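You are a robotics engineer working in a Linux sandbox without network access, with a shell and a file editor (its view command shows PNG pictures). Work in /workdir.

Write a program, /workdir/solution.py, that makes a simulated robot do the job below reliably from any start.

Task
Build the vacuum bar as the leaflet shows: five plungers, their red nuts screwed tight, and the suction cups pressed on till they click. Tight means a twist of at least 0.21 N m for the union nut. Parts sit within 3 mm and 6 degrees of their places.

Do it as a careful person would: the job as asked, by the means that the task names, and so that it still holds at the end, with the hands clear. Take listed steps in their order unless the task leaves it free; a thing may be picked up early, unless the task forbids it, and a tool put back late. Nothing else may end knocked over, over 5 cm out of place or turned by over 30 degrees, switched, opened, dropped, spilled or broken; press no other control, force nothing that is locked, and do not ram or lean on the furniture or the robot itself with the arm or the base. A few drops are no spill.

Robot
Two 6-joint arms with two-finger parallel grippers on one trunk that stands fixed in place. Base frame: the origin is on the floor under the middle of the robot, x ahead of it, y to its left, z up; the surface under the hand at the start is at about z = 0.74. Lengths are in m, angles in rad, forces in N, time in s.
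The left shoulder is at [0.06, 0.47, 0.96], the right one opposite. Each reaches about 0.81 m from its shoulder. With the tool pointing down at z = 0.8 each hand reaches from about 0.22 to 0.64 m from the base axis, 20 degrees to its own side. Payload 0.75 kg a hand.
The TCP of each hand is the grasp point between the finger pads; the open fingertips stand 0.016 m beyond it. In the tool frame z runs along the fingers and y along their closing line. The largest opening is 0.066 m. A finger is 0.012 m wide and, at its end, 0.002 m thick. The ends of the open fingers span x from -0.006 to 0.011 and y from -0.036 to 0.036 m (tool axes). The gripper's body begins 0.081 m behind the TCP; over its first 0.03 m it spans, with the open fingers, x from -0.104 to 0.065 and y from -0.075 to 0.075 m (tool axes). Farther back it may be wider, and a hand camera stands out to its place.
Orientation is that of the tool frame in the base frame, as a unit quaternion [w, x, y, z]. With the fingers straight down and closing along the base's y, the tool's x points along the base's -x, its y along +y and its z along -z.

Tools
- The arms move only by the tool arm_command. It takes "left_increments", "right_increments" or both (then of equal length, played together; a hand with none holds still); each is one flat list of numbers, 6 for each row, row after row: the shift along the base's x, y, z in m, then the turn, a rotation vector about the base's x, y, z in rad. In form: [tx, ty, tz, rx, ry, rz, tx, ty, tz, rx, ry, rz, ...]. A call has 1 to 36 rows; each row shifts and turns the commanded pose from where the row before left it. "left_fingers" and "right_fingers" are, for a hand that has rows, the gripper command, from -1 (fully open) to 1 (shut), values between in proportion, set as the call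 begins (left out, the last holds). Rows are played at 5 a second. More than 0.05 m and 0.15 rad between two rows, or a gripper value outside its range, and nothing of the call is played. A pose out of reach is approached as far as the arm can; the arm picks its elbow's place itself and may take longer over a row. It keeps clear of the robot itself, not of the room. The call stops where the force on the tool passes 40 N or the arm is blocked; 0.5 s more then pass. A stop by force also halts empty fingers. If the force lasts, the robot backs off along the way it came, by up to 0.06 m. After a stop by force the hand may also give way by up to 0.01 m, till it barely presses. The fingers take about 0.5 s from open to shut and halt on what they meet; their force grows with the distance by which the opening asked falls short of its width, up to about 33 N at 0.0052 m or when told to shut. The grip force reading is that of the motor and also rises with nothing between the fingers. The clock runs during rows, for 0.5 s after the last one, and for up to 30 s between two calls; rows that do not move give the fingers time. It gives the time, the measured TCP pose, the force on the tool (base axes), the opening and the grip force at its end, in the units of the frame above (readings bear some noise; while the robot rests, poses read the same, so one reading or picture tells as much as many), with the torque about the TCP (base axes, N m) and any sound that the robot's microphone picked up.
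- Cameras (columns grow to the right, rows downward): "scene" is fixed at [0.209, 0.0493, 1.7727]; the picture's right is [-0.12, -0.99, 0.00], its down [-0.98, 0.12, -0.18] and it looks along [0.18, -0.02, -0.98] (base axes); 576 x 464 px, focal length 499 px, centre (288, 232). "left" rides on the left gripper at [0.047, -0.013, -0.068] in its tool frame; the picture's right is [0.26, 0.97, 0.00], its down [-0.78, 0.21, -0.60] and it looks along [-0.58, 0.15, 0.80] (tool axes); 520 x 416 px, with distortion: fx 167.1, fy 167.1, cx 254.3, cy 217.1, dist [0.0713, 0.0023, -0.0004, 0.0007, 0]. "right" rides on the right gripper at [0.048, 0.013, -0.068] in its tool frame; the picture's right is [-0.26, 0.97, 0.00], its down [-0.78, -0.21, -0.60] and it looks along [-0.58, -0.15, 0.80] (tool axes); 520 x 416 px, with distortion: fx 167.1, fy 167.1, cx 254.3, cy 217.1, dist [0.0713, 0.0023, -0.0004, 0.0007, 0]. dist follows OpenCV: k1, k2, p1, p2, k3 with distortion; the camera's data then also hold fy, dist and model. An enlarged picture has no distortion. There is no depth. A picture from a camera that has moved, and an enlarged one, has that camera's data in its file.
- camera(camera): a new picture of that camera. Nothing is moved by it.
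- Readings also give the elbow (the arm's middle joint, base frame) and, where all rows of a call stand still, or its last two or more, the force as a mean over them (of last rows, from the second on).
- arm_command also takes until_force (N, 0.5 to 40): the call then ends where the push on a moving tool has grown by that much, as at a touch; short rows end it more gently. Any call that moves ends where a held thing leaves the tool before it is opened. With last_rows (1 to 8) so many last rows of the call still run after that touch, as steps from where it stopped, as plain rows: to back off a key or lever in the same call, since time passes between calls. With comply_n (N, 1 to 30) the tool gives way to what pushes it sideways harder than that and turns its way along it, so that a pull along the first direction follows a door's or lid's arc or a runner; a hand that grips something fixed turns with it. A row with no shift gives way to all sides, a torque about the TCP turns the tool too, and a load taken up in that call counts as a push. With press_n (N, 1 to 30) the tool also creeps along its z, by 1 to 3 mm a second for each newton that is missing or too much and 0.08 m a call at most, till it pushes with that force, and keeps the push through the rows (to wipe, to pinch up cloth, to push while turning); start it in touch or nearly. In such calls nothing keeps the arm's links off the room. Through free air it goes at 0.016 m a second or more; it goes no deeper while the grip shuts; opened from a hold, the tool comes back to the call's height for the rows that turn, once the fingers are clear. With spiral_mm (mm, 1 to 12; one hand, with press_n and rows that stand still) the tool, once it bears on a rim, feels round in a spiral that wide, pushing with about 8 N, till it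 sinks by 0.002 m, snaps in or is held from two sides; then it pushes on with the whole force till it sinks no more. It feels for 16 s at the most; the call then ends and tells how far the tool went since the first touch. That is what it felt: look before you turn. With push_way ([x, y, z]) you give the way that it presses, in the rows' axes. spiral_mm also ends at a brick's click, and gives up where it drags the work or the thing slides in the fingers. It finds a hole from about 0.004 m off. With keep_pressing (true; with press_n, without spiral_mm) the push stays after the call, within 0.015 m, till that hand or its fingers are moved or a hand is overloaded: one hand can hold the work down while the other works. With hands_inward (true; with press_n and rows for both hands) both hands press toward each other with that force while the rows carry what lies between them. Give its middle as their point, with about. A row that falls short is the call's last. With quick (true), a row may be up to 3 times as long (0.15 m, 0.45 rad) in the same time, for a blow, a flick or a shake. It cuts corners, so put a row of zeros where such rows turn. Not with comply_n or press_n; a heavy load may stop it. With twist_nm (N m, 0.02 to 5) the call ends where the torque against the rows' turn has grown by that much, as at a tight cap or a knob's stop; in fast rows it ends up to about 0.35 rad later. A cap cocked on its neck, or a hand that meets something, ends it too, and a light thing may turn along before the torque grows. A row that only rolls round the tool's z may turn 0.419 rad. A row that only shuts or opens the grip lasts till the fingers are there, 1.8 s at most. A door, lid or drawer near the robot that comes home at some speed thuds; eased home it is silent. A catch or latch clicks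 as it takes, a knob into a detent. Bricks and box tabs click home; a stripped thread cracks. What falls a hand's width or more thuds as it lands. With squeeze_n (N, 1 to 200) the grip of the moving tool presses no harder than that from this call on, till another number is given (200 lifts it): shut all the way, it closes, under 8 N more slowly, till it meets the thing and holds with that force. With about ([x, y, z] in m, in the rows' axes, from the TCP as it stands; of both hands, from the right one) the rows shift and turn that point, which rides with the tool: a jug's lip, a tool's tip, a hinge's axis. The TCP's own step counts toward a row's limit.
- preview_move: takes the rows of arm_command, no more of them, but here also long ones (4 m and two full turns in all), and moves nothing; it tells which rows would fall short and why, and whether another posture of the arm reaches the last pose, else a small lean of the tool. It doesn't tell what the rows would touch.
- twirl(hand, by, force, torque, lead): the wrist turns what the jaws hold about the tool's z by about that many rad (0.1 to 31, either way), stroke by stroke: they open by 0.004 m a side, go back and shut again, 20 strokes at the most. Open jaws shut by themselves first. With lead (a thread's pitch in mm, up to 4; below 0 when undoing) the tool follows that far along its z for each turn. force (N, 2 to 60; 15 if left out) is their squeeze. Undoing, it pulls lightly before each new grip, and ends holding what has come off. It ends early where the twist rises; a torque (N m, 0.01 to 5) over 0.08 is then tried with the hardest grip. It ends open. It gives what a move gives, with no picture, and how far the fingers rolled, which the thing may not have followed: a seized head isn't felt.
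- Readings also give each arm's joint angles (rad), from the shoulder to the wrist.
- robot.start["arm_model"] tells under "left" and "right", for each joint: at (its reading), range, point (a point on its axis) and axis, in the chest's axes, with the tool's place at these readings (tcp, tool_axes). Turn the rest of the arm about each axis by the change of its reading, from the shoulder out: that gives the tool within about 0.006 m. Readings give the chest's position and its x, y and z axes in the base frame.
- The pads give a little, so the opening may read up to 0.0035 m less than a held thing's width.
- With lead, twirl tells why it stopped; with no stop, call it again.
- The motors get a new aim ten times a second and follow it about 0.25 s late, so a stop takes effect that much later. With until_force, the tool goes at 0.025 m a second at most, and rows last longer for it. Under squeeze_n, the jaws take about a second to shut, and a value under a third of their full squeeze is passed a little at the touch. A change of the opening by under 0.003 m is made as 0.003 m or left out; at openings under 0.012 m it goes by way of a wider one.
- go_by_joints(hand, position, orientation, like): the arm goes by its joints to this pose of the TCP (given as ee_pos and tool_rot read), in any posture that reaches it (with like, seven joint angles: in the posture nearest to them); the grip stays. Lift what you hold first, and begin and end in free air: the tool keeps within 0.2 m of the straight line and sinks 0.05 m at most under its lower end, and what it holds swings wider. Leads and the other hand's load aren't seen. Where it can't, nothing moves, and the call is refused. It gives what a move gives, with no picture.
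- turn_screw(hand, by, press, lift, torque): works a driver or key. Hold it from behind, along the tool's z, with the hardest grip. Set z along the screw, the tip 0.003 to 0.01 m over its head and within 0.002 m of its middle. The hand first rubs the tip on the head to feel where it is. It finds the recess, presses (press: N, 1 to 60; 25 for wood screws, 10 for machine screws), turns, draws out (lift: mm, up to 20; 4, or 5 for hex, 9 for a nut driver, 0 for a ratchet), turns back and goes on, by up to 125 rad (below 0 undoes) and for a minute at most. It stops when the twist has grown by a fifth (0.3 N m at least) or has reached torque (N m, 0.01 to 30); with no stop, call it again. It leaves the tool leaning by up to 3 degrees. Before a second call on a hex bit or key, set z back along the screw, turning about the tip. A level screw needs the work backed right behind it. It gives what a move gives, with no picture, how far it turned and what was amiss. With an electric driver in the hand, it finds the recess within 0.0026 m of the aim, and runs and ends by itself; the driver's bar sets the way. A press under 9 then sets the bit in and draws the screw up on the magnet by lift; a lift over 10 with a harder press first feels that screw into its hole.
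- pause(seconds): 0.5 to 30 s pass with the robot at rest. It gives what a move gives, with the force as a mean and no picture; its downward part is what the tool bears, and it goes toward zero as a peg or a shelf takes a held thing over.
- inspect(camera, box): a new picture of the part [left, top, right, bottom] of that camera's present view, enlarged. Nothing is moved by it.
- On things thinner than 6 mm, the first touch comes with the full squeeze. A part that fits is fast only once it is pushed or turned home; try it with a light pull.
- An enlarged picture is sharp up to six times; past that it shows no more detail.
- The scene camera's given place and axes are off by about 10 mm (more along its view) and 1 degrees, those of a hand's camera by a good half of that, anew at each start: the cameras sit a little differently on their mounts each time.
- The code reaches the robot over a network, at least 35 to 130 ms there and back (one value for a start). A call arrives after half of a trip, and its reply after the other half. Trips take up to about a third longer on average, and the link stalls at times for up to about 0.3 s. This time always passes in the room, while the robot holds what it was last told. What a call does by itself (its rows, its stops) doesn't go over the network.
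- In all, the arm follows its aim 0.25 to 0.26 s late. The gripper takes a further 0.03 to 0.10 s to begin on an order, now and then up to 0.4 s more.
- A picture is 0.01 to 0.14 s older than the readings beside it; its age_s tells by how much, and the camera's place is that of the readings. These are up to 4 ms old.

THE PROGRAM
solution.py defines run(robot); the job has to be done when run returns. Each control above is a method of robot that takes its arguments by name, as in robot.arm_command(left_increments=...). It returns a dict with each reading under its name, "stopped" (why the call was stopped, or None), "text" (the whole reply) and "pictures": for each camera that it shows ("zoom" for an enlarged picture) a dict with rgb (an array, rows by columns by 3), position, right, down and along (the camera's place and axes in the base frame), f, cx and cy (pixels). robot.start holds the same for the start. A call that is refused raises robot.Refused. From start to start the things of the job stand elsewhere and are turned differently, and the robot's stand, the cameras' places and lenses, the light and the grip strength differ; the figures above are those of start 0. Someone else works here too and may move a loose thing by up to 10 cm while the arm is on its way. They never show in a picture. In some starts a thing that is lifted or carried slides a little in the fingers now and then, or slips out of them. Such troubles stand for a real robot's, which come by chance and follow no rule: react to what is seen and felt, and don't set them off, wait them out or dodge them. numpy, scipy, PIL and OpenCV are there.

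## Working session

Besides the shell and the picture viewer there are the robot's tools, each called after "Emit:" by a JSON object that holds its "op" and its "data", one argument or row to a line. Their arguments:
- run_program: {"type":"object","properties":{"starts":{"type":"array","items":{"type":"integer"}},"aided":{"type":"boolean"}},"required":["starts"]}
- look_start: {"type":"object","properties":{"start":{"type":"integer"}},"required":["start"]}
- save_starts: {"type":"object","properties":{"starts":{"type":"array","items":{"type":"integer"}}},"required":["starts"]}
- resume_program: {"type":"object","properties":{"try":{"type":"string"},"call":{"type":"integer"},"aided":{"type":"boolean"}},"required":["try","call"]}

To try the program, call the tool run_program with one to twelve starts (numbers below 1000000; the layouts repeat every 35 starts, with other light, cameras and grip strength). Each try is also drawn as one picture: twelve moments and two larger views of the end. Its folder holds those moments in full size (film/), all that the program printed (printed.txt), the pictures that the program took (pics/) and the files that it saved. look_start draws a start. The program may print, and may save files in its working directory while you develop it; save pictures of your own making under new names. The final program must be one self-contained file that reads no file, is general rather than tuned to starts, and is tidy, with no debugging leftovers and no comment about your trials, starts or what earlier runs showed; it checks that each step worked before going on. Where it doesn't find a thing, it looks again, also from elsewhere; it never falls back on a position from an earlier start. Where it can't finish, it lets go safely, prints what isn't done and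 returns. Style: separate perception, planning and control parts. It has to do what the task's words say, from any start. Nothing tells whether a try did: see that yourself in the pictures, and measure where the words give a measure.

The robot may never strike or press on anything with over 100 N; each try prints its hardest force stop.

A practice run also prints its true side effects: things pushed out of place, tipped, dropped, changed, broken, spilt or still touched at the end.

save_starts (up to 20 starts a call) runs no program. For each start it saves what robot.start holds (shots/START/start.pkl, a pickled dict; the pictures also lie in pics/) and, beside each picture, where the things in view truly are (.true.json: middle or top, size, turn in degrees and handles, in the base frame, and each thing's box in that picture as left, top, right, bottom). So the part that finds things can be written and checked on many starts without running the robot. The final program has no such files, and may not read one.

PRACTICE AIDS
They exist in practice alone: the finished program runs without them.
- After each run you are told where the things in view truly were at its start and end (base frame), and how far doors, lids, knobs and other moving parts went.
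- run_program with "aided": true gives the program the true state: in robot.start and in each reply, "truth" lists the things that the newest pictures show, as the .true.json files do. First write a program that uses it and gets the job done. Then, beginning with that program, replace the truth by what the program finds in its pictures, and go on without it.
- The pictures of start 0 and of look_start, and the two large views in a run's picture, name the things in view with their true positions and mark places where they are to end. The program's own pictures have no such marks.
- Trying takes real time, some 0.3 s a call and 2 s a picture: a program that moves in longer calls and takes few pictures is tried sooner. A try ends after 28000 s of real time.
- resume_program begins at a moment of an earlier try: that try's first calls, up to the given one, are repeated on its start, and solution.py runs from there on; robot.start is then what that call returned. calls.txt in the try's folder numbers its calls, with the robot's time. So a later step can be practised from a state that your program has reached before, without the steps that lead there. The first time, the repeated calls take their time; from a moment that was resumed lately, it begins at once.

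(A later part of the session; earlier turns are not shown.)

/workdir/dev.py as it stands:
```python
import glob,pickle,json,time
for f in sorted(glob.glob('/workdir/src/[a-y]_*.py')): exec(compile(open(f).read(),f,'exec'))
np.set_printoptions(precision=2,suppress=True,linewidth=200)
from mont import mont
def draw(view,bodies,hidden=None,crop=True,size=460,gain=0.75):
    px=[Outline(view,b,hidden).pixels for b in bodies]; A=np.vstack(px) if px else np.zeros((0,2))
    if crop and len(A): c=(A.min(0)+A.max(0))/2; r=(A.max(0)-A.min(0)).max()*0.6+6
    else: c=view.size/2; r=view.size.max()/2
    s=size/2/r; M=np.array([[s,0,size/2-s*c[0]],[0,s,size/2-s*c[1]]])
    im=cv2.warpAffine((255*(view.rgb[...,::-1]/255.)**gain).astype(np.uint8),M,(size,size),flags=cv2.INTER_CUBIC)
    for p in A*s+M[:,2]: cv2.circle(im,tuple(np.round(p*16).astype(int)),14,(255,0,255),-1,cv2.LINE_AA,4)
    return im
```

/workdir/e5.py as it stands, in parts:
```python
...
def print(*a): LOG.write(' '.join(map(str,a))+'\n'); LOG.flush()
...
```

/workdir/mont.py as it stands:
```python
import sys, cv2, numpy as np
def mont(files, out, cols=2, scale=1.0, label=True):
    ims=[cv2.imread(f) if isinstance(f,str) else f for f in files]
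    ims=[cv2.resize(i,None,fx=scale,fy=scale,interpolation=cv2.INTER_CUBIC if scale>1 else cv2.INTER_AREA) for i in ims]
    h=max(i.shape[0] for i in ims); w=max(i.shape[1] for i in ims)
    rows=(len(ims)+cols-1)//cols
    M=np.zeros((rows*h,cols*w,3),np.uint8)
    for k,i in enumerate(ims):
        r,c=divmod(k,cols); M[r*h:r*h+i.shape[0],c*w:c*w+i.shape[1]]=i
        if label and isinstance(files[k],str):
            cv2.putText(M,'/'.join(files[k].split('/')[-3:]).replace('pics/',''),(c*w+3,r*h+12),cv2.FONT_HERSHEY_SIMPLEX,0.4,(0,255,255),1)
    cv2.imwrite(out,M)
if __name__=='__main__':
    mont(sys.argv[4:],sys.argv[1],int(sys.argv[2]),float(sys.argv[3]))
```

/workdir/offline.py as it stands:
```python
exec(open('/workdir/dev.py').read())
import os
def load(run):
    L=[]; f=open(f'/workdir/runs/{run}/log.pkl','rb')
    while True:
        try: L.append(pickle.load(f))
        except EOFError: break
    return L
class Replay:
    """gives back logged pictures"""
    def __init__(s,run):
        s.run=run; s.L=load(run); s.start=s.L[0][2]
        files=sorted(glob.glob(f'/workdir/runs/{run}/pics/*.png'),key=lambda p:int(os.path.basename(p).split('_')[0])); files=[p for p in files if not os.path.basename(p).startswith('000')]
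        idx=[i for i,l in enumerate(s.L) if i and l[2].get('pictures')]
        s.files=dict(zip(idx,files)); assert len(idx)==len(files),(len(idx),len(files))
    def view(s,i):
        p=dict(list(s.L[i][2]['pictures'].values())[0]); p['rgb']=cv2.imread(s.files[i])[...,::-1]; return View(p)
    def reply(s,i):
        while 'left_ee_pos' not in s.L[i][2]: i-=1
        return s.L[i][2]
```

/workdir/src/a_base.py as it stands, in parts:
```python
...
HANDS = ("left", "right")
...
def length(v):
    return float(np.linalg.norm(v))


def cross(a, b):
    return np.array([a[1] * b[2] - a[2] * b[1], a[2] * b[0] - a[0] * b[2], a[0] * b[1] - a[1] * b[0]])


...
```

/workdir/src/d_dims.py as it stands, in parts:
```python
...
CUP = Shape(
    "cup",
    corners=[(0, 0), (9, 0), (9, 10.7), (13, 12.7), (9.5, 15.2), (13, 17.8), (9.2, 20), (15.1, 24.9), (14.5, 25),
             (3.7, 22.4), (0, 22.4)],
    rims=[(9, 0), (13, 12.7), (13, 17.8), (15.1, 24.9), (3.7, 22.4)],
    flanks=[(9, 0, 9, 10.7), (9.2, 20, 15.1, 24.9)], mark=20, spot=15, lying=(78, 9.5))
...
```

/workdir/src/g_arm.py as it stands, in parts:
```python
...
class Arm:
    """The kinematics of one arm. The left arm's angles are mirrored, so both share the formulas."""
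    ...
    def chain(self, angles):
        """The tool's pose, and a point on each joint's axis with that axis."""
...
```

```bash
cd /workdir; cat runs/013_start0/out.txt | cut -c1-260
```

```text
[208] hover r p [291.1 -184.9 813.6] miss [-0.1 1.5 0.1] [-0.1 0.0 0.4] F [1.3 2.1 3.4] Tz -0.05 gap 49.7 gf 0.20  t=462.3
[209] sight True [0.5 -0.1 -0.0]
[210] near r p [291.8 -183.0 769.1] miss [-0.4 -0.6 -1.4] [-0.0 -0.1 -0.0] F [0.6 -1.3 3.3] Tz -0.04 gap 49.7 gf 0.00  t=463.7
[211] sight True [0.1 -0.1 0.0]
[215] at r p [290.6 -184.6 762.9] miss [1.0 0.9 0.8] [0.1 -0.0 0.1] F [0.5 1.0 -4.1] Tz -0.07 gap 49.7 gf 0.00  t=467.2
[216] shut r p [291.2 -183.6 764.5] miss [0.4 -0.1 -0.8] [-0.2 0.0 -0.1] F [0.8 1.8 0.3] Tz -0.07 gap 21.4 gf 32.90  t=468.7
[216] by pose held dfoot [0.1 -0.4 0.8] dmark [0.1 -0.4 0.8] lean [0.1 0.2 -0.0]
[217] False
[217] on table held dfoot [0.1 -0.4 0.8] dmark [0.1 -0.4 0.8] lean [0.1 0.2 -0.0]
[218] lifted r p [294.0 -184.6 947.9]  F [0.7 -0.2 -5.3] Tz 0.03 gap 21.4 gf 32.60  t=471.5
[219] False
[219] lifted held dfoot [0.1 -0.4 0.8] dmark [0.1 -0.4 0.8] lean [0.1 0.2 -0.0]
[219] CHECKPOINT picked
[221] hover r p [448.3 13.8 902.0] miss [-1.3 -0.1 0.2] [0.2 -0.0 -0.1] F [-1.4 -2.3 2.5] Tz 0.01 gap 21.4 gf 32.80  t=475.2
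[221] h r p [448.3 13.8 902.0] miss [-1.3 -0.1 0.2] [0.2 -0.0 -0.1] F [-1.4 -2.3 2.5] Tz 0.01 gap 21.4 gf 32.80  t=475.2
[223] sight True [1.3 -0.4 0.0] False
[223] held held dfoot [0.1 -0.4 0.8] dmark [0.1 -0.4 0.8] lean [0.1 0.2 -0.0]
[223] tip off [-0.1 0.5 29.9]
[224] h r p [447.5 12.9 882.2] miss [0.8 0.4 5.1] [0.1 0.0 -0.0] F [2.7 3.7 2.3] Tz -0.03 gap 23.0 gf 34.00  t=476.5
[226] sight True [0.0 0.0 0.0] True
[226] held held dfoot [-1.6 -0.7 0.5] dmark [-1.5 -0.3 0.5] lean [1.1 -0.1 -0.3]
[226] tip off [0.5 0.7 11.0]
[230] h r p [447.5 13.1 877.4] miss [0.0 -1.1 -1.9] [-0.2 -0.0 0.1] F [-2.9 -4.0 -0.3] Tz 0.00 gap 25.7 gf 33.20  t=480.2
[232] sight True [-0.2 0.2 -0.0] True
[232] held held dfoot [-1.3 -0.6 -0.0] dmark [-1.3 -0.2 -0.0] lean [1.2 -0.0 -0.3]
[232] tip off [0.4 0.4 6.8]
[236] CHECKPOINT above
[237] down 1 r p [448.4 12.9 873.1] miss [-0.7 -0.4 -1.0] [-0.1 0.3 0.1] F [-3.0 -2.7 1.3] Tz -0.04 gap 25.7 gf 33.30  t=485.0
[237] []
[237] tip off [0.8 0.5 2.0]
[238] down -2 r p [449.2 12.0 869.1] miss [-1.6 0.5 0.0] [-0.4 0.1 0.2] F [6.4 8.0 5.4] Tz 0.03 gap 25.7 gf 32.60  t=486.2
[238] []
[238] tip off [1.6 -0.3 -2.0]
[239] True
[239] held held dfoot [-1.3 -0.6 -0.0] dmark [-1.3 -0.1 -0.0] lean [1.2 0.0 -0.3]
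[239] [('vacuum bar', [0.445, 0.014, 0.773], -87.0, 0, {}), ('spring plunger', [0.446, 0.014, 0.819], -164.0, 0, {}), ('suction cup', [0.446, 0.014, 0.859], -104.0, 0, {})]
[240] down -4 r p [448.7 11.3 868.2] miss [-1.0 1.2 -1.1] [0.1 0.1 0.1] F [-7.7 -10.0 2.6] Tz 0.04 gap 25.7 gf 33.20  t=487.5
[240] []
[240] tip off [1.1 -1.2 -2.9]
[241] down -6 r p [448.9 12.6 867.4] miss [-1.2 -0.2 -2.3] [-0.3 0.3 -0.1] F [-1.9 -3.2 7.7] Tz -0.07 gap 25.7 gf 33.20  t=488.5
[241] []
[241] tip off [1.3 0.3 -3.7]
[242] down -8 r p [448.9 13.5 866.7] miss [-1.2 -1.0 -3.6] [-0.6 0.3 -0.0] F [4.9 5.3 11.5] Tz -0.04 gap 25.7 gf 33.40  t=489.8
[242] []
[242] tip off [1.3 1.3 -4.4]
[243] True
[243] held held dfoot [-1.3 -0.6 -0.0] dmark [-1.3 -0.2 -0.0] lean [1.2 -0.0 -0.3]
[243] [('vacuum bar', [0.445, 0.014, 0.773], -87.0, 0, {}), ('spring plunger', [0.446, 0.014, 0.819], -164.0, 1, {}), ('suction cup', [0.446, 0.015, 0.857], -103.0, 1, {})]
[244] down -10 r p [448.6 12.8 865.6] miss [-0.9 -0.4 -4.5] [-0.2 0.4 0.1] F [-6.5 -8.3 12.1] Tz 0.04 gap 25.7 gf 33.30  t=491.2
[244] []
[244] tip off [1.1 0.4 -5.5]
[245] down -12 r p [450.0 12.7 861.4] miss [-2.4 -0.2 -2.3] [-0.5 0.1 0.5] F [2.6 3.3 17.3] Tz 0.01 gap 25.7 gf 33.60  t=492.6 heard=snap
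[245] ['heard: snap']
[245] tip off [2.5 0.4 -9.7]
[246] down -14 r p [449.4 13.2 861.2] miss [-1.7 -0.7 -4.1] [-0.5 0.5 -0.0] F [0.4 -0.3 19.2] Tz 0.05 gap 25.7 gf 33.80  t=493.9
[246] []
[246] tip off [1.9 1.0 -9.9]
[247] True
[247] held held dfoot [-1.1 -0.6 -0.1] dmark [-1.3 -0.2 -0.1] lean [1.2 0.6 -0.3]
[247] [('vacuum bar', [0.445, 0.014, 0.773], -87.0, 0, {}), ('spring plunger', [0.446, 0.014, 0.819], -163.0, 1, {}), ('suction cup', [0.446, 0.015, 0.852], -103.0, 0, {})]
[248] down -16 r p [450.2 14.2 861.8] miss [-2.6 -1.8 -6.8] [-0.6 0.6 -0.1] F [5.2 4.5 18.8] Tz 0.08 gap 25.7 gf 33.40  t=495.5
[248] []
[248] tip off [2.8 2.0 -9.2]
[249] down -18 r p [450.4 15.2 862.2] miss [-2.8 -2.8 -9.2] [-1.0 1.0 0.1] F [-3.2 -5.1 23.0] Tz -0.04 gap 25.7 gf 33.40  t=497.1
[249] []
[249] tip off [3.2 3.2 -8.8]
[250] down -20 r p [450.7 14.6 860.5] miss [-3.0 -2.2 -9.4] [-1.1 0.9 -0.0] F [3.6 2.1 28.4] Tz 0.08 gap 25.4 gf 33.30  t=499.0
[250] []
[250] tip off [3.4 2.6 -10.5]
[251] True
[251] held held dfoot [-0.0 -0.3 -2.2] dmark [-1.5 -0.1 -1.7] lean [0.5 4.3 -0.1]
[251] [('vacuum bar', [0.445, 0.014, 0.773], -87.0, 0, {}), ('spring plunger', [0.446, 0.015, 0.819], -163.0, 1, {}), ('suction cup', [0.447, 0.015, 0.852], -103.0, 3, {})]
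[252] down -23 r p [450.9 15.7 857.3] miss [-3.3 -3.2 -10.9] [-0.9 0.8 0.1] F [6.4 7.7 29.5] Tz 0.06 gap 24.5 gf 32.90  t=501.4
[252] []
[252] tip off [3.6 3.5 -12.0]
[253] True
[253] held held dfoot [0.6 -0.8 -5.6] dmark [-1.5 -0.6 -5.0] lean [0.6 6.2 -0.2]
[253] [('vacuum bar', [0.445, 0.014, 0.773], -87.0, 0, {}), ('spring plunger', [0.446, 0.015, 0.819], -163.0, 2, {}), ('suction cup', [0.446, 0.016, 0.852], -102.0, 3, {})]
[254] open r p [436.5 4.6 814.3]  F [-1.9 -2.7 2.2] Tz -0.05 gap 50.6 gf 0.00  t=503.0
[255] [('vacuum bar', [0.445, 0.014, 0.773], -87.0, 0, {}), ('spring plunger', [0.445, 0.014, 0.819], -168.0, 0, {}), ('suction cup', [0.444, 0.015, 0.853], -107.0, 8, {})]
```

```bash
cd /workdir
./py -c "
from offline import *
fs=sorted(glob.glob('runs/013_start0/pics/*.png'))[-15:]
ims=[cv2.resize(cv2.imread(f)[::-1,::-1],(390,312)) for f in fs]
ims=[(255*(i/255.)**0.75).astype(np.uint8) for i in ims]
cv2.imwrite('tmp/a.png',np.vstack([np.hstack(ims[:5]),np.hstack(ims[5:10]),np.hstack(ims[10:])]))
print(fs)
"
```

```text
['runs/013_start0/pics/244_zoom.png', 'runs/013_start0/pics/250_zoom.png', 'runs/013_start0/pics/253_zoom.png', 'runs/013_start0/pics/256_zoom.png', 'runs/013_start0/pics/257_zoom.png', 'runs/013_start0/pics/259_zoom.png', 'runs/013_start0/pics/260_zoom.png', 'runs/013_start0/pics/265_zoom.png', 'runs/013_start0/pics/266_zoom.png', 'runs/013_start0/pics/273_zoom.png', 'runs/013_start0/pics/277_zoom.png', 'runs/013_start0/pics/281_zoom.png', 'runs/013_start0/pics/286_zoom.png', 'runs/013_start0/pics/288_zoom.png', 'runs/013_start0/pics/290_zoom.png']
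```

View /workdir/tmp/a.png

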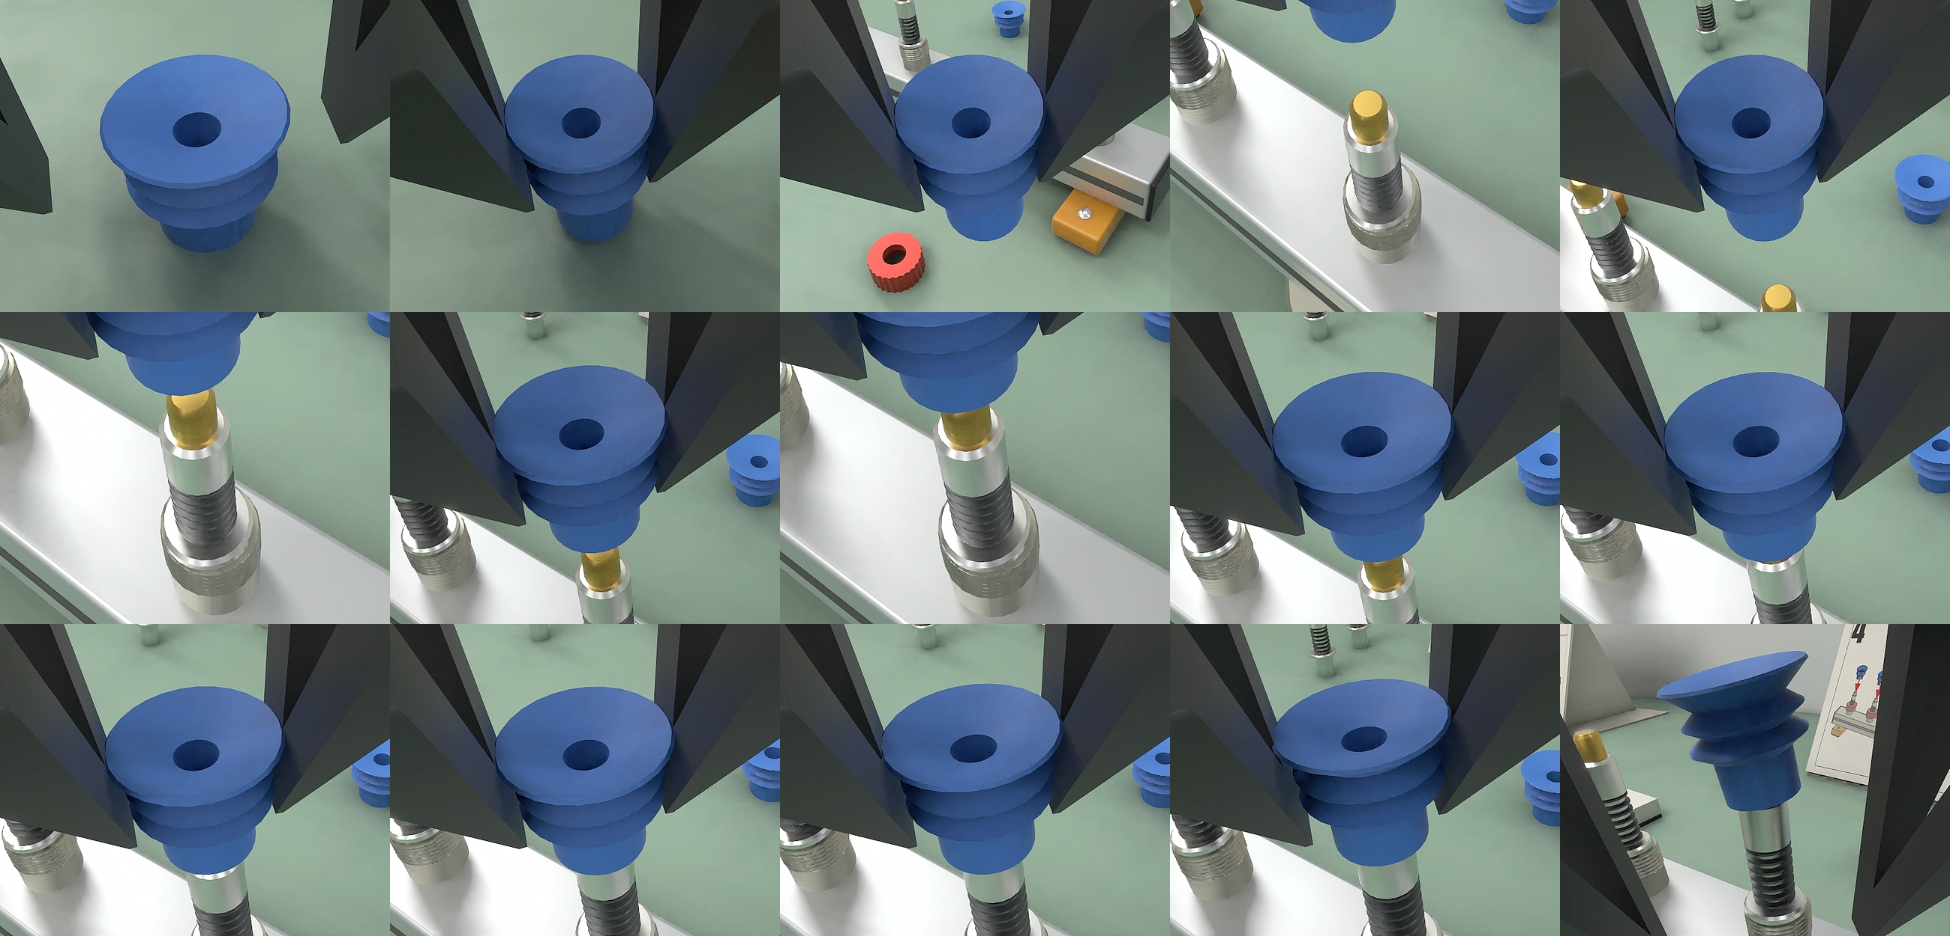

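View /workdir/runs/013_start0/film.png

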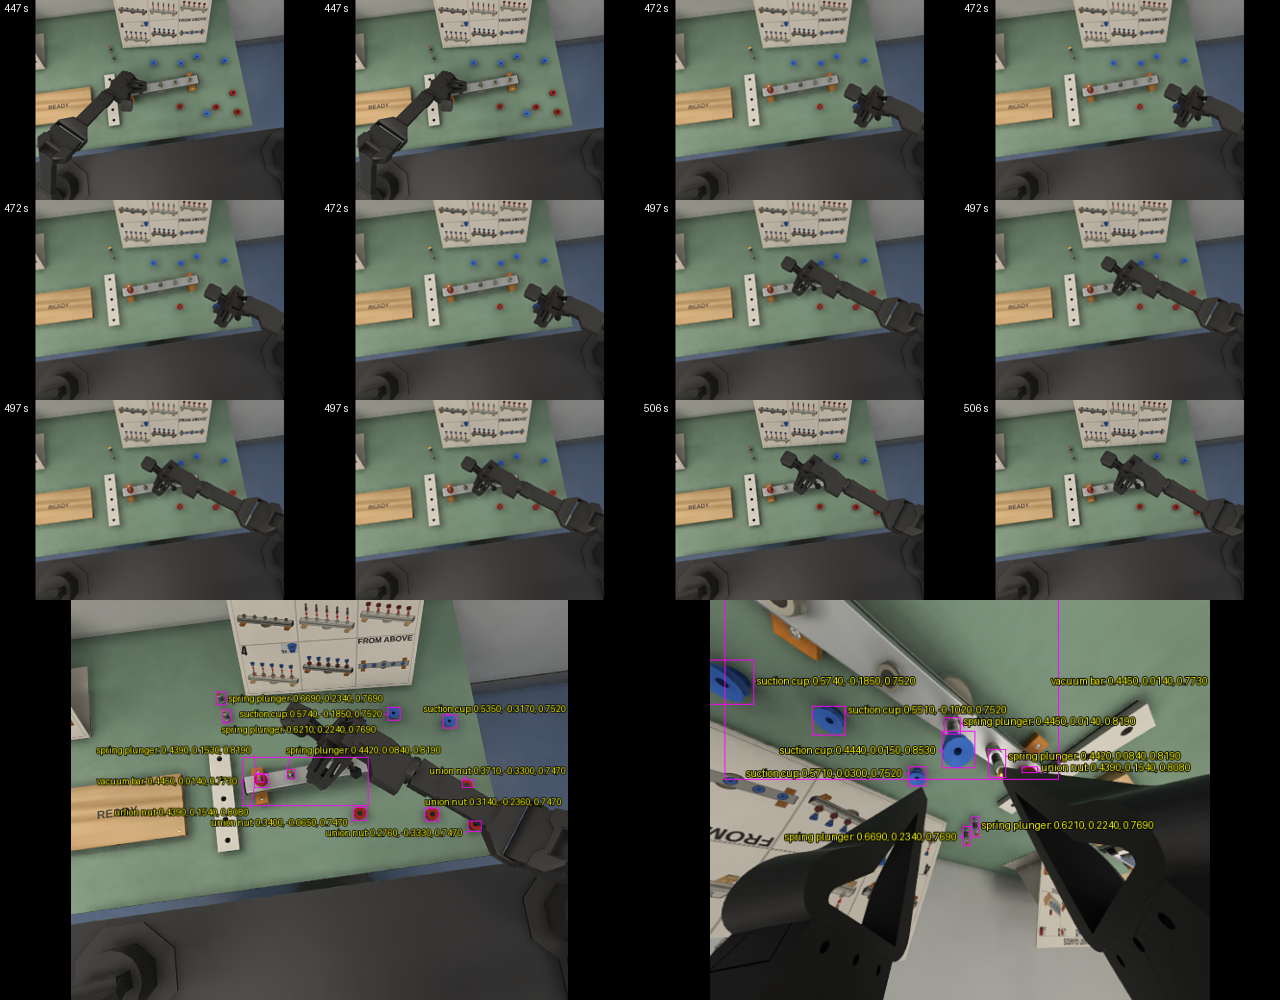

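```bash
cd /workdir && cat > an_stiff.py <<'EOF'
from offline import *
D=[]
s0=load('010_start0')[0][2]
arms={n:Arm(s0,n) for n in HANDS}
for run in ('010_start0','011_start0','012_start0','013_start0'):
    L=load(run); prev=None
    for name,kw,r in L:
        if 'left_ee_pos' not in r: continue
        if prev is not None and name=='arm_command' and not r['stopped'] and 'out of reach' not in r['text']:
            for n in HANDS:
                if n+'_increments' not in kw: continue
                rows=np.reshape(kw[n+'_increments'],(-1,6)).sum(0); arm=arms[n]
                if length(rows[:3])>0.03 or length(rows[3:])>0.2: continue
                def st(r):
                    q=np.array(r[n+'_joint angles'])[Arm.JOINTS]*arm.mirror
                    P,pts,ax=arm.chain(q); J=np.c_[np.cross(ax,P.p-pts),ax].T
                    return q,J,J.T@np.r_[r[n+'_contact_force'],r[n+'_wrist_torque']]
                q0,J0,t0=st(prev); q1,J1,t1=st(r)
                if q0[4]<0.3: continue
                da=np.linalg.solve((J0+J1)/2,rows)
                D.append(np.r_[da-(q1-q0),t1-t0,t1])
        prev=r
D=np.array(D); print(len(D))
for j in range(6):
    x,y=D[:,j],D[:,6+j]; k=(x@y)/(x@x); print(j,'K %.1f'%k,'K2 %.1f'%((y@y)/(x@y)),'corr %.2f'%np.corrcoef(x,y)[0,1],'sx %.1f mrad'%(x.std()*1e3),'tau pct',np.percentile(D[:,12+j],[5,25,50,75,95]))
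EOF
./py an_stiff.py; ./py mont.py tmp/a.png 5 0.66 shots/{0,1,2,3,4,5,6,7,8,9,10,11,12,13,14,15,16,17,18,19}/pics/*scene.png 2>&1 | tail -1; ls shots/0/pics
```

```text
112
0 K -24.7 K2 -746.9 corr -0.18 sx 2.9 mrad tau pct [-0.68 -0.21 -0.03  0.27  1.31]
1 K -170.5 K2 -555.4 corr -0.55 sx 7.7 mrad tau pct [-8.99 -1.71 -0.48  0.4   1.62]
2 K -222.2 K2 -500.9 corr -0.67 sx 7.7 mrad tau pct [-5.87 -2.04 -0.76  0.93  3.29]
3 K -8.8 K2 -130.3 corr -0.27 sx 5.0 mrad tau pct [-0.31 -0.11  0.01  0.11  0.3 ]
4 K -6.4 K2 -7866.4 corr -0.03 sx 6.0 mrad tau pct [-2.2  -0.9  -0.09  0.67  2.07]
5 K -5.9 K2 -15.4 corr -0.62 sx 8.0 mrad tau pct [-0.32 -0.05 -0.02  0.02  0.07]
000_left.json
000_left.png
000_left.true.json
000_right.json
000_right.png
000_right.true.json
000_scene.json
000_scene.png
000_scene.true.json
```

```bash
cd /workdir && cat > an_stiff.py <<'EOF'
from offline import *
s0=load('010_start0')[0][2]
arms={n:Arm(s0,n) for n in HANDS}
L=load('013_start0'); n='right'; arm=arms[n]; prev=None; acc=np.zeros(6)
def st(r):
    q=np.array(r[n+'_joint angles'])[Arm.JOINTS]*arm.mirror
    P,pts,ax=arm.chain(q); J=np.c_[np.cross(ax,P.p-pts),ax].T
    return q,J,J.T@np.r_[r[n+'_contact_force'],r[n+'_wrist_torque']]
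for i,(name,kw,r) in enumerate(L):
    if 'left_ee_pos' not in r or name!='arm_command': continue
    if i+203>=226 and prev is not None and n+'_increments' in kw:
        rows=np.reshape(kw[n+'_increments'],(-1,6)).sum(0)
        q0,J0,t0=st(prev); q1,J1,t1=st(r)
        acc+=np.linalg.solve((J0+J1)/2,rows)-(q1-q0)
        print(i+203,'lead',(acc*1e3).round(0),'tau',t1.round(2),'Fz',r[n+'_contact_force'][2],'J^T z',J1[2].round(2), 'T',r[n+'_wrist_torque'])
    prev=r
EOF
./py an_stiff.py
```

```text
227 lead [-1.  4. -5. -2.  5.  2.] tau [-0.29  0.15  1.39 -0.17  1.26 -0.01] Fz 0.5 J^T z [ 0.   -0.62 -0.35  0.   -0.05 -0.  ] T [0.1, -0.19, -0.01]
228 lead [  1.   3. -17.  -7.   8.   2.] tau [-0.16 -0.04  0.97 -0.01  1.07  0.  ] Fz 1.0 J^T z [ 0.   -0.62 -0.35  0.   -0.05 -0.  ] T [-0.07, 0.11, 0.01]
229 lead [  4.  -6. -15.  -2.   0.   1.] tau [ 0.24  1.69  2.83 -0.01  2.16 -0.05] Fz -1.1 J^T z [ 0.   -0.62 -0.35  0.   -0.05  0.  ] T [-0.16, 0.05, 0.04]
230 lead [ -1. -14.   2. -12.  -0.   2.] tau [-0.12  0.56  1.19  0.01  0.93  0.  ] Fz -0.3 J^T z [ 0.   -0.62 -0.35  0.   -0.05  0.  ] T [0.06, 0.02, 0.01]
233 lead [ -1. -11.  11.  -8.  -8.  -3.] tau [ 0.43 -0.46 -0.49  0.23 -0.2   0.04] Fz 0.8 J^T z [ 0.   -0.62 -0.35  0.   -0.05  0.  ] T [-0.08, 0.18, -0.02]
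234 lead [  0. -11.  14.  -2.  -4.  -4.] tau [ 0.08 -1.69 -2.09 -0.04 -1.23 -0.01] Fz 2.1 J^T z [ 0.   -0.62 -0.35  0.   -0.05  0.  ] T [-0.19, 0.06, -0.01]
235 lead [  3. -10.   2.  -5.   8.  -4.] tau [-0.3  -1.64 -2.53  0.02 -1.88  0.03] Fz 1.1 J^T z [ 0.   -0.62 -0.35  0.   -0.05  0.  ] T [0.24, -0.06, -0.01]
236 lead [ -4. -10.  -8.  -3.   4.   1.] tau [-0.66  2.35  3.33 -0.16  2.14  0.01] Fz -2.5 J^T z [ 0.   -0.62 -0.35  0.   -0.05  0.  ] T [0.19, -0.1, 0.0]
237 lead [-5.  4. -7.  2.  1. -2.] tau [ 0.46 -0.26  0.66  0.11  0.9  -0.04] Fz 1.3 J^T z [ 0.   -0.62 -0.35  0.   -0.05  0.  ] T [-0.16, 0.11, 0.04]
238 lead [-1.  7. -3. -1.  9. -3.] tau [-0.03 -4.09 -4.1   0.04 -2.07  0.03] Fz 5.4 J^T z [ 0.   -0.62 -0.35  0.   -0.05  0.  ] T [-0.13, 0.14, -0.02]
240 lead [ 2. 10. -8. -5.  8. -1.] tau [-0.16 -0.56  1.94  0.02  2.19  0.04] Fz 2.6 J^T z [ 0.   -0.62 -0.35  0.   -0.05  0.  ] T [0.13, -0.03, -0.03]
241 lead [ 3. 14.  3.  1.  3. -0.] tau [-0.27 -4.45 -1.84 -0.2   0.29 -0.07] Fz 7.7 J^T z [ 0.   -0.62 -0.35  0.   -0.05  0.  ] T [-0.05, -0.1, 0.04]
242 lead [ 5. 19.  5. -8.  5.  5.] tau [-0.31 -7.52 -5.44 -0.14 -1.71 -0.04] Fz 11.5 J^T z [ 0.   -0.62 -0.35  0.   -0.05  0.  ] T [-0.26, 0.13, 0.03]
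244 lead [ 4. 24. 10. -3.  6.  1.] tau [-0.05 -6.67 -1.9   0.1   1.23  0.04] Fz 12.1 J^T z [ 0.   -0.62 -0.35  0.   -0.05 -0.  ] T [0.21, -0.02, -0.01]
245 lead [ 3. 24. 16. -0. -1. -4.] tau [ -0.   -10.78  -6.66  -0.04  -1.34   0.  ] Fz 17.3 J^T z [ 0.   -0.62 -0.35  0.   -0.05 -0.  ] T [-0.34, 0.17, -0.02]
246 lead [ 6. 31. 14. -8.  5. -2.] tau [ -0.34 -11.6   -6.39   0.01  -0.71   0.05] Fz 19.2 J^T z [ 0.   -0.62 -0.35  0.   -0.05  0.  ] T [-0.2, 0.25, -0.03]
248 lead [ 8. 24. 29. -9. -5.  4.] tau [ -0.84 -12.09  -7.97  -0.1   -2.07   0.08] Fz 18.8 J^T z [ 0.   -0.62 -0.35  0.   -0.06  0.  ] T [-0.15, 0.24, -0.05]
249 lead [ 7. 41. 35. -5.  3.  2.] tau [ -0.38 -13.9   -6.83  -0.15  -0.34  -0.04] Fz 23.0 J^T z [ 0.   -0.62 -0.35  0.   -0.06 -0.  ] T [0.11, -0.13, 0.03]
250 lead [ 6. 53. 39.  1. 13.  2.] tau [ -1.01 -17.96 -10.86  -0.17  -2.27   0.08] Fz 28.4 J^T z [ 0.   -0.62 -0.35  0.   -0.06 -0.  ] T [-0.05, 0.1, -0.07]
252 lead [ 8. 39. 57. -7. -1.  3.] tau [ -0.15 -19.16 -12.96   0.07  -3.65   0.06] Fz 29.5 J^T z [ 0.   -0.62 -0.36 -0.   -0.07  0.  ] T [-0.11, 0.28, -0.01]
254 lead [ 1. -6. 13. -7. -1.  2.] tau [-0.06 -1.09 -0.03 -0.09  0.28 -0.05] Fz 2.2 J^T z [ 0.   -0.61 -0.34 -0.   -0.05 -0.  ] T [0.16, -0.19, 0.04]
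256 lead [ -1. -41.  45.  -4. -24.  -1.] tau [-0.57  1.18  0.91 -0.22  0.38 -0.  ] Fz -1.8 J^T z [ 0.   -0.61 -0.35 -0.   -0.05 -0.  ] T [-0.08, 0.01, -0.01]
```

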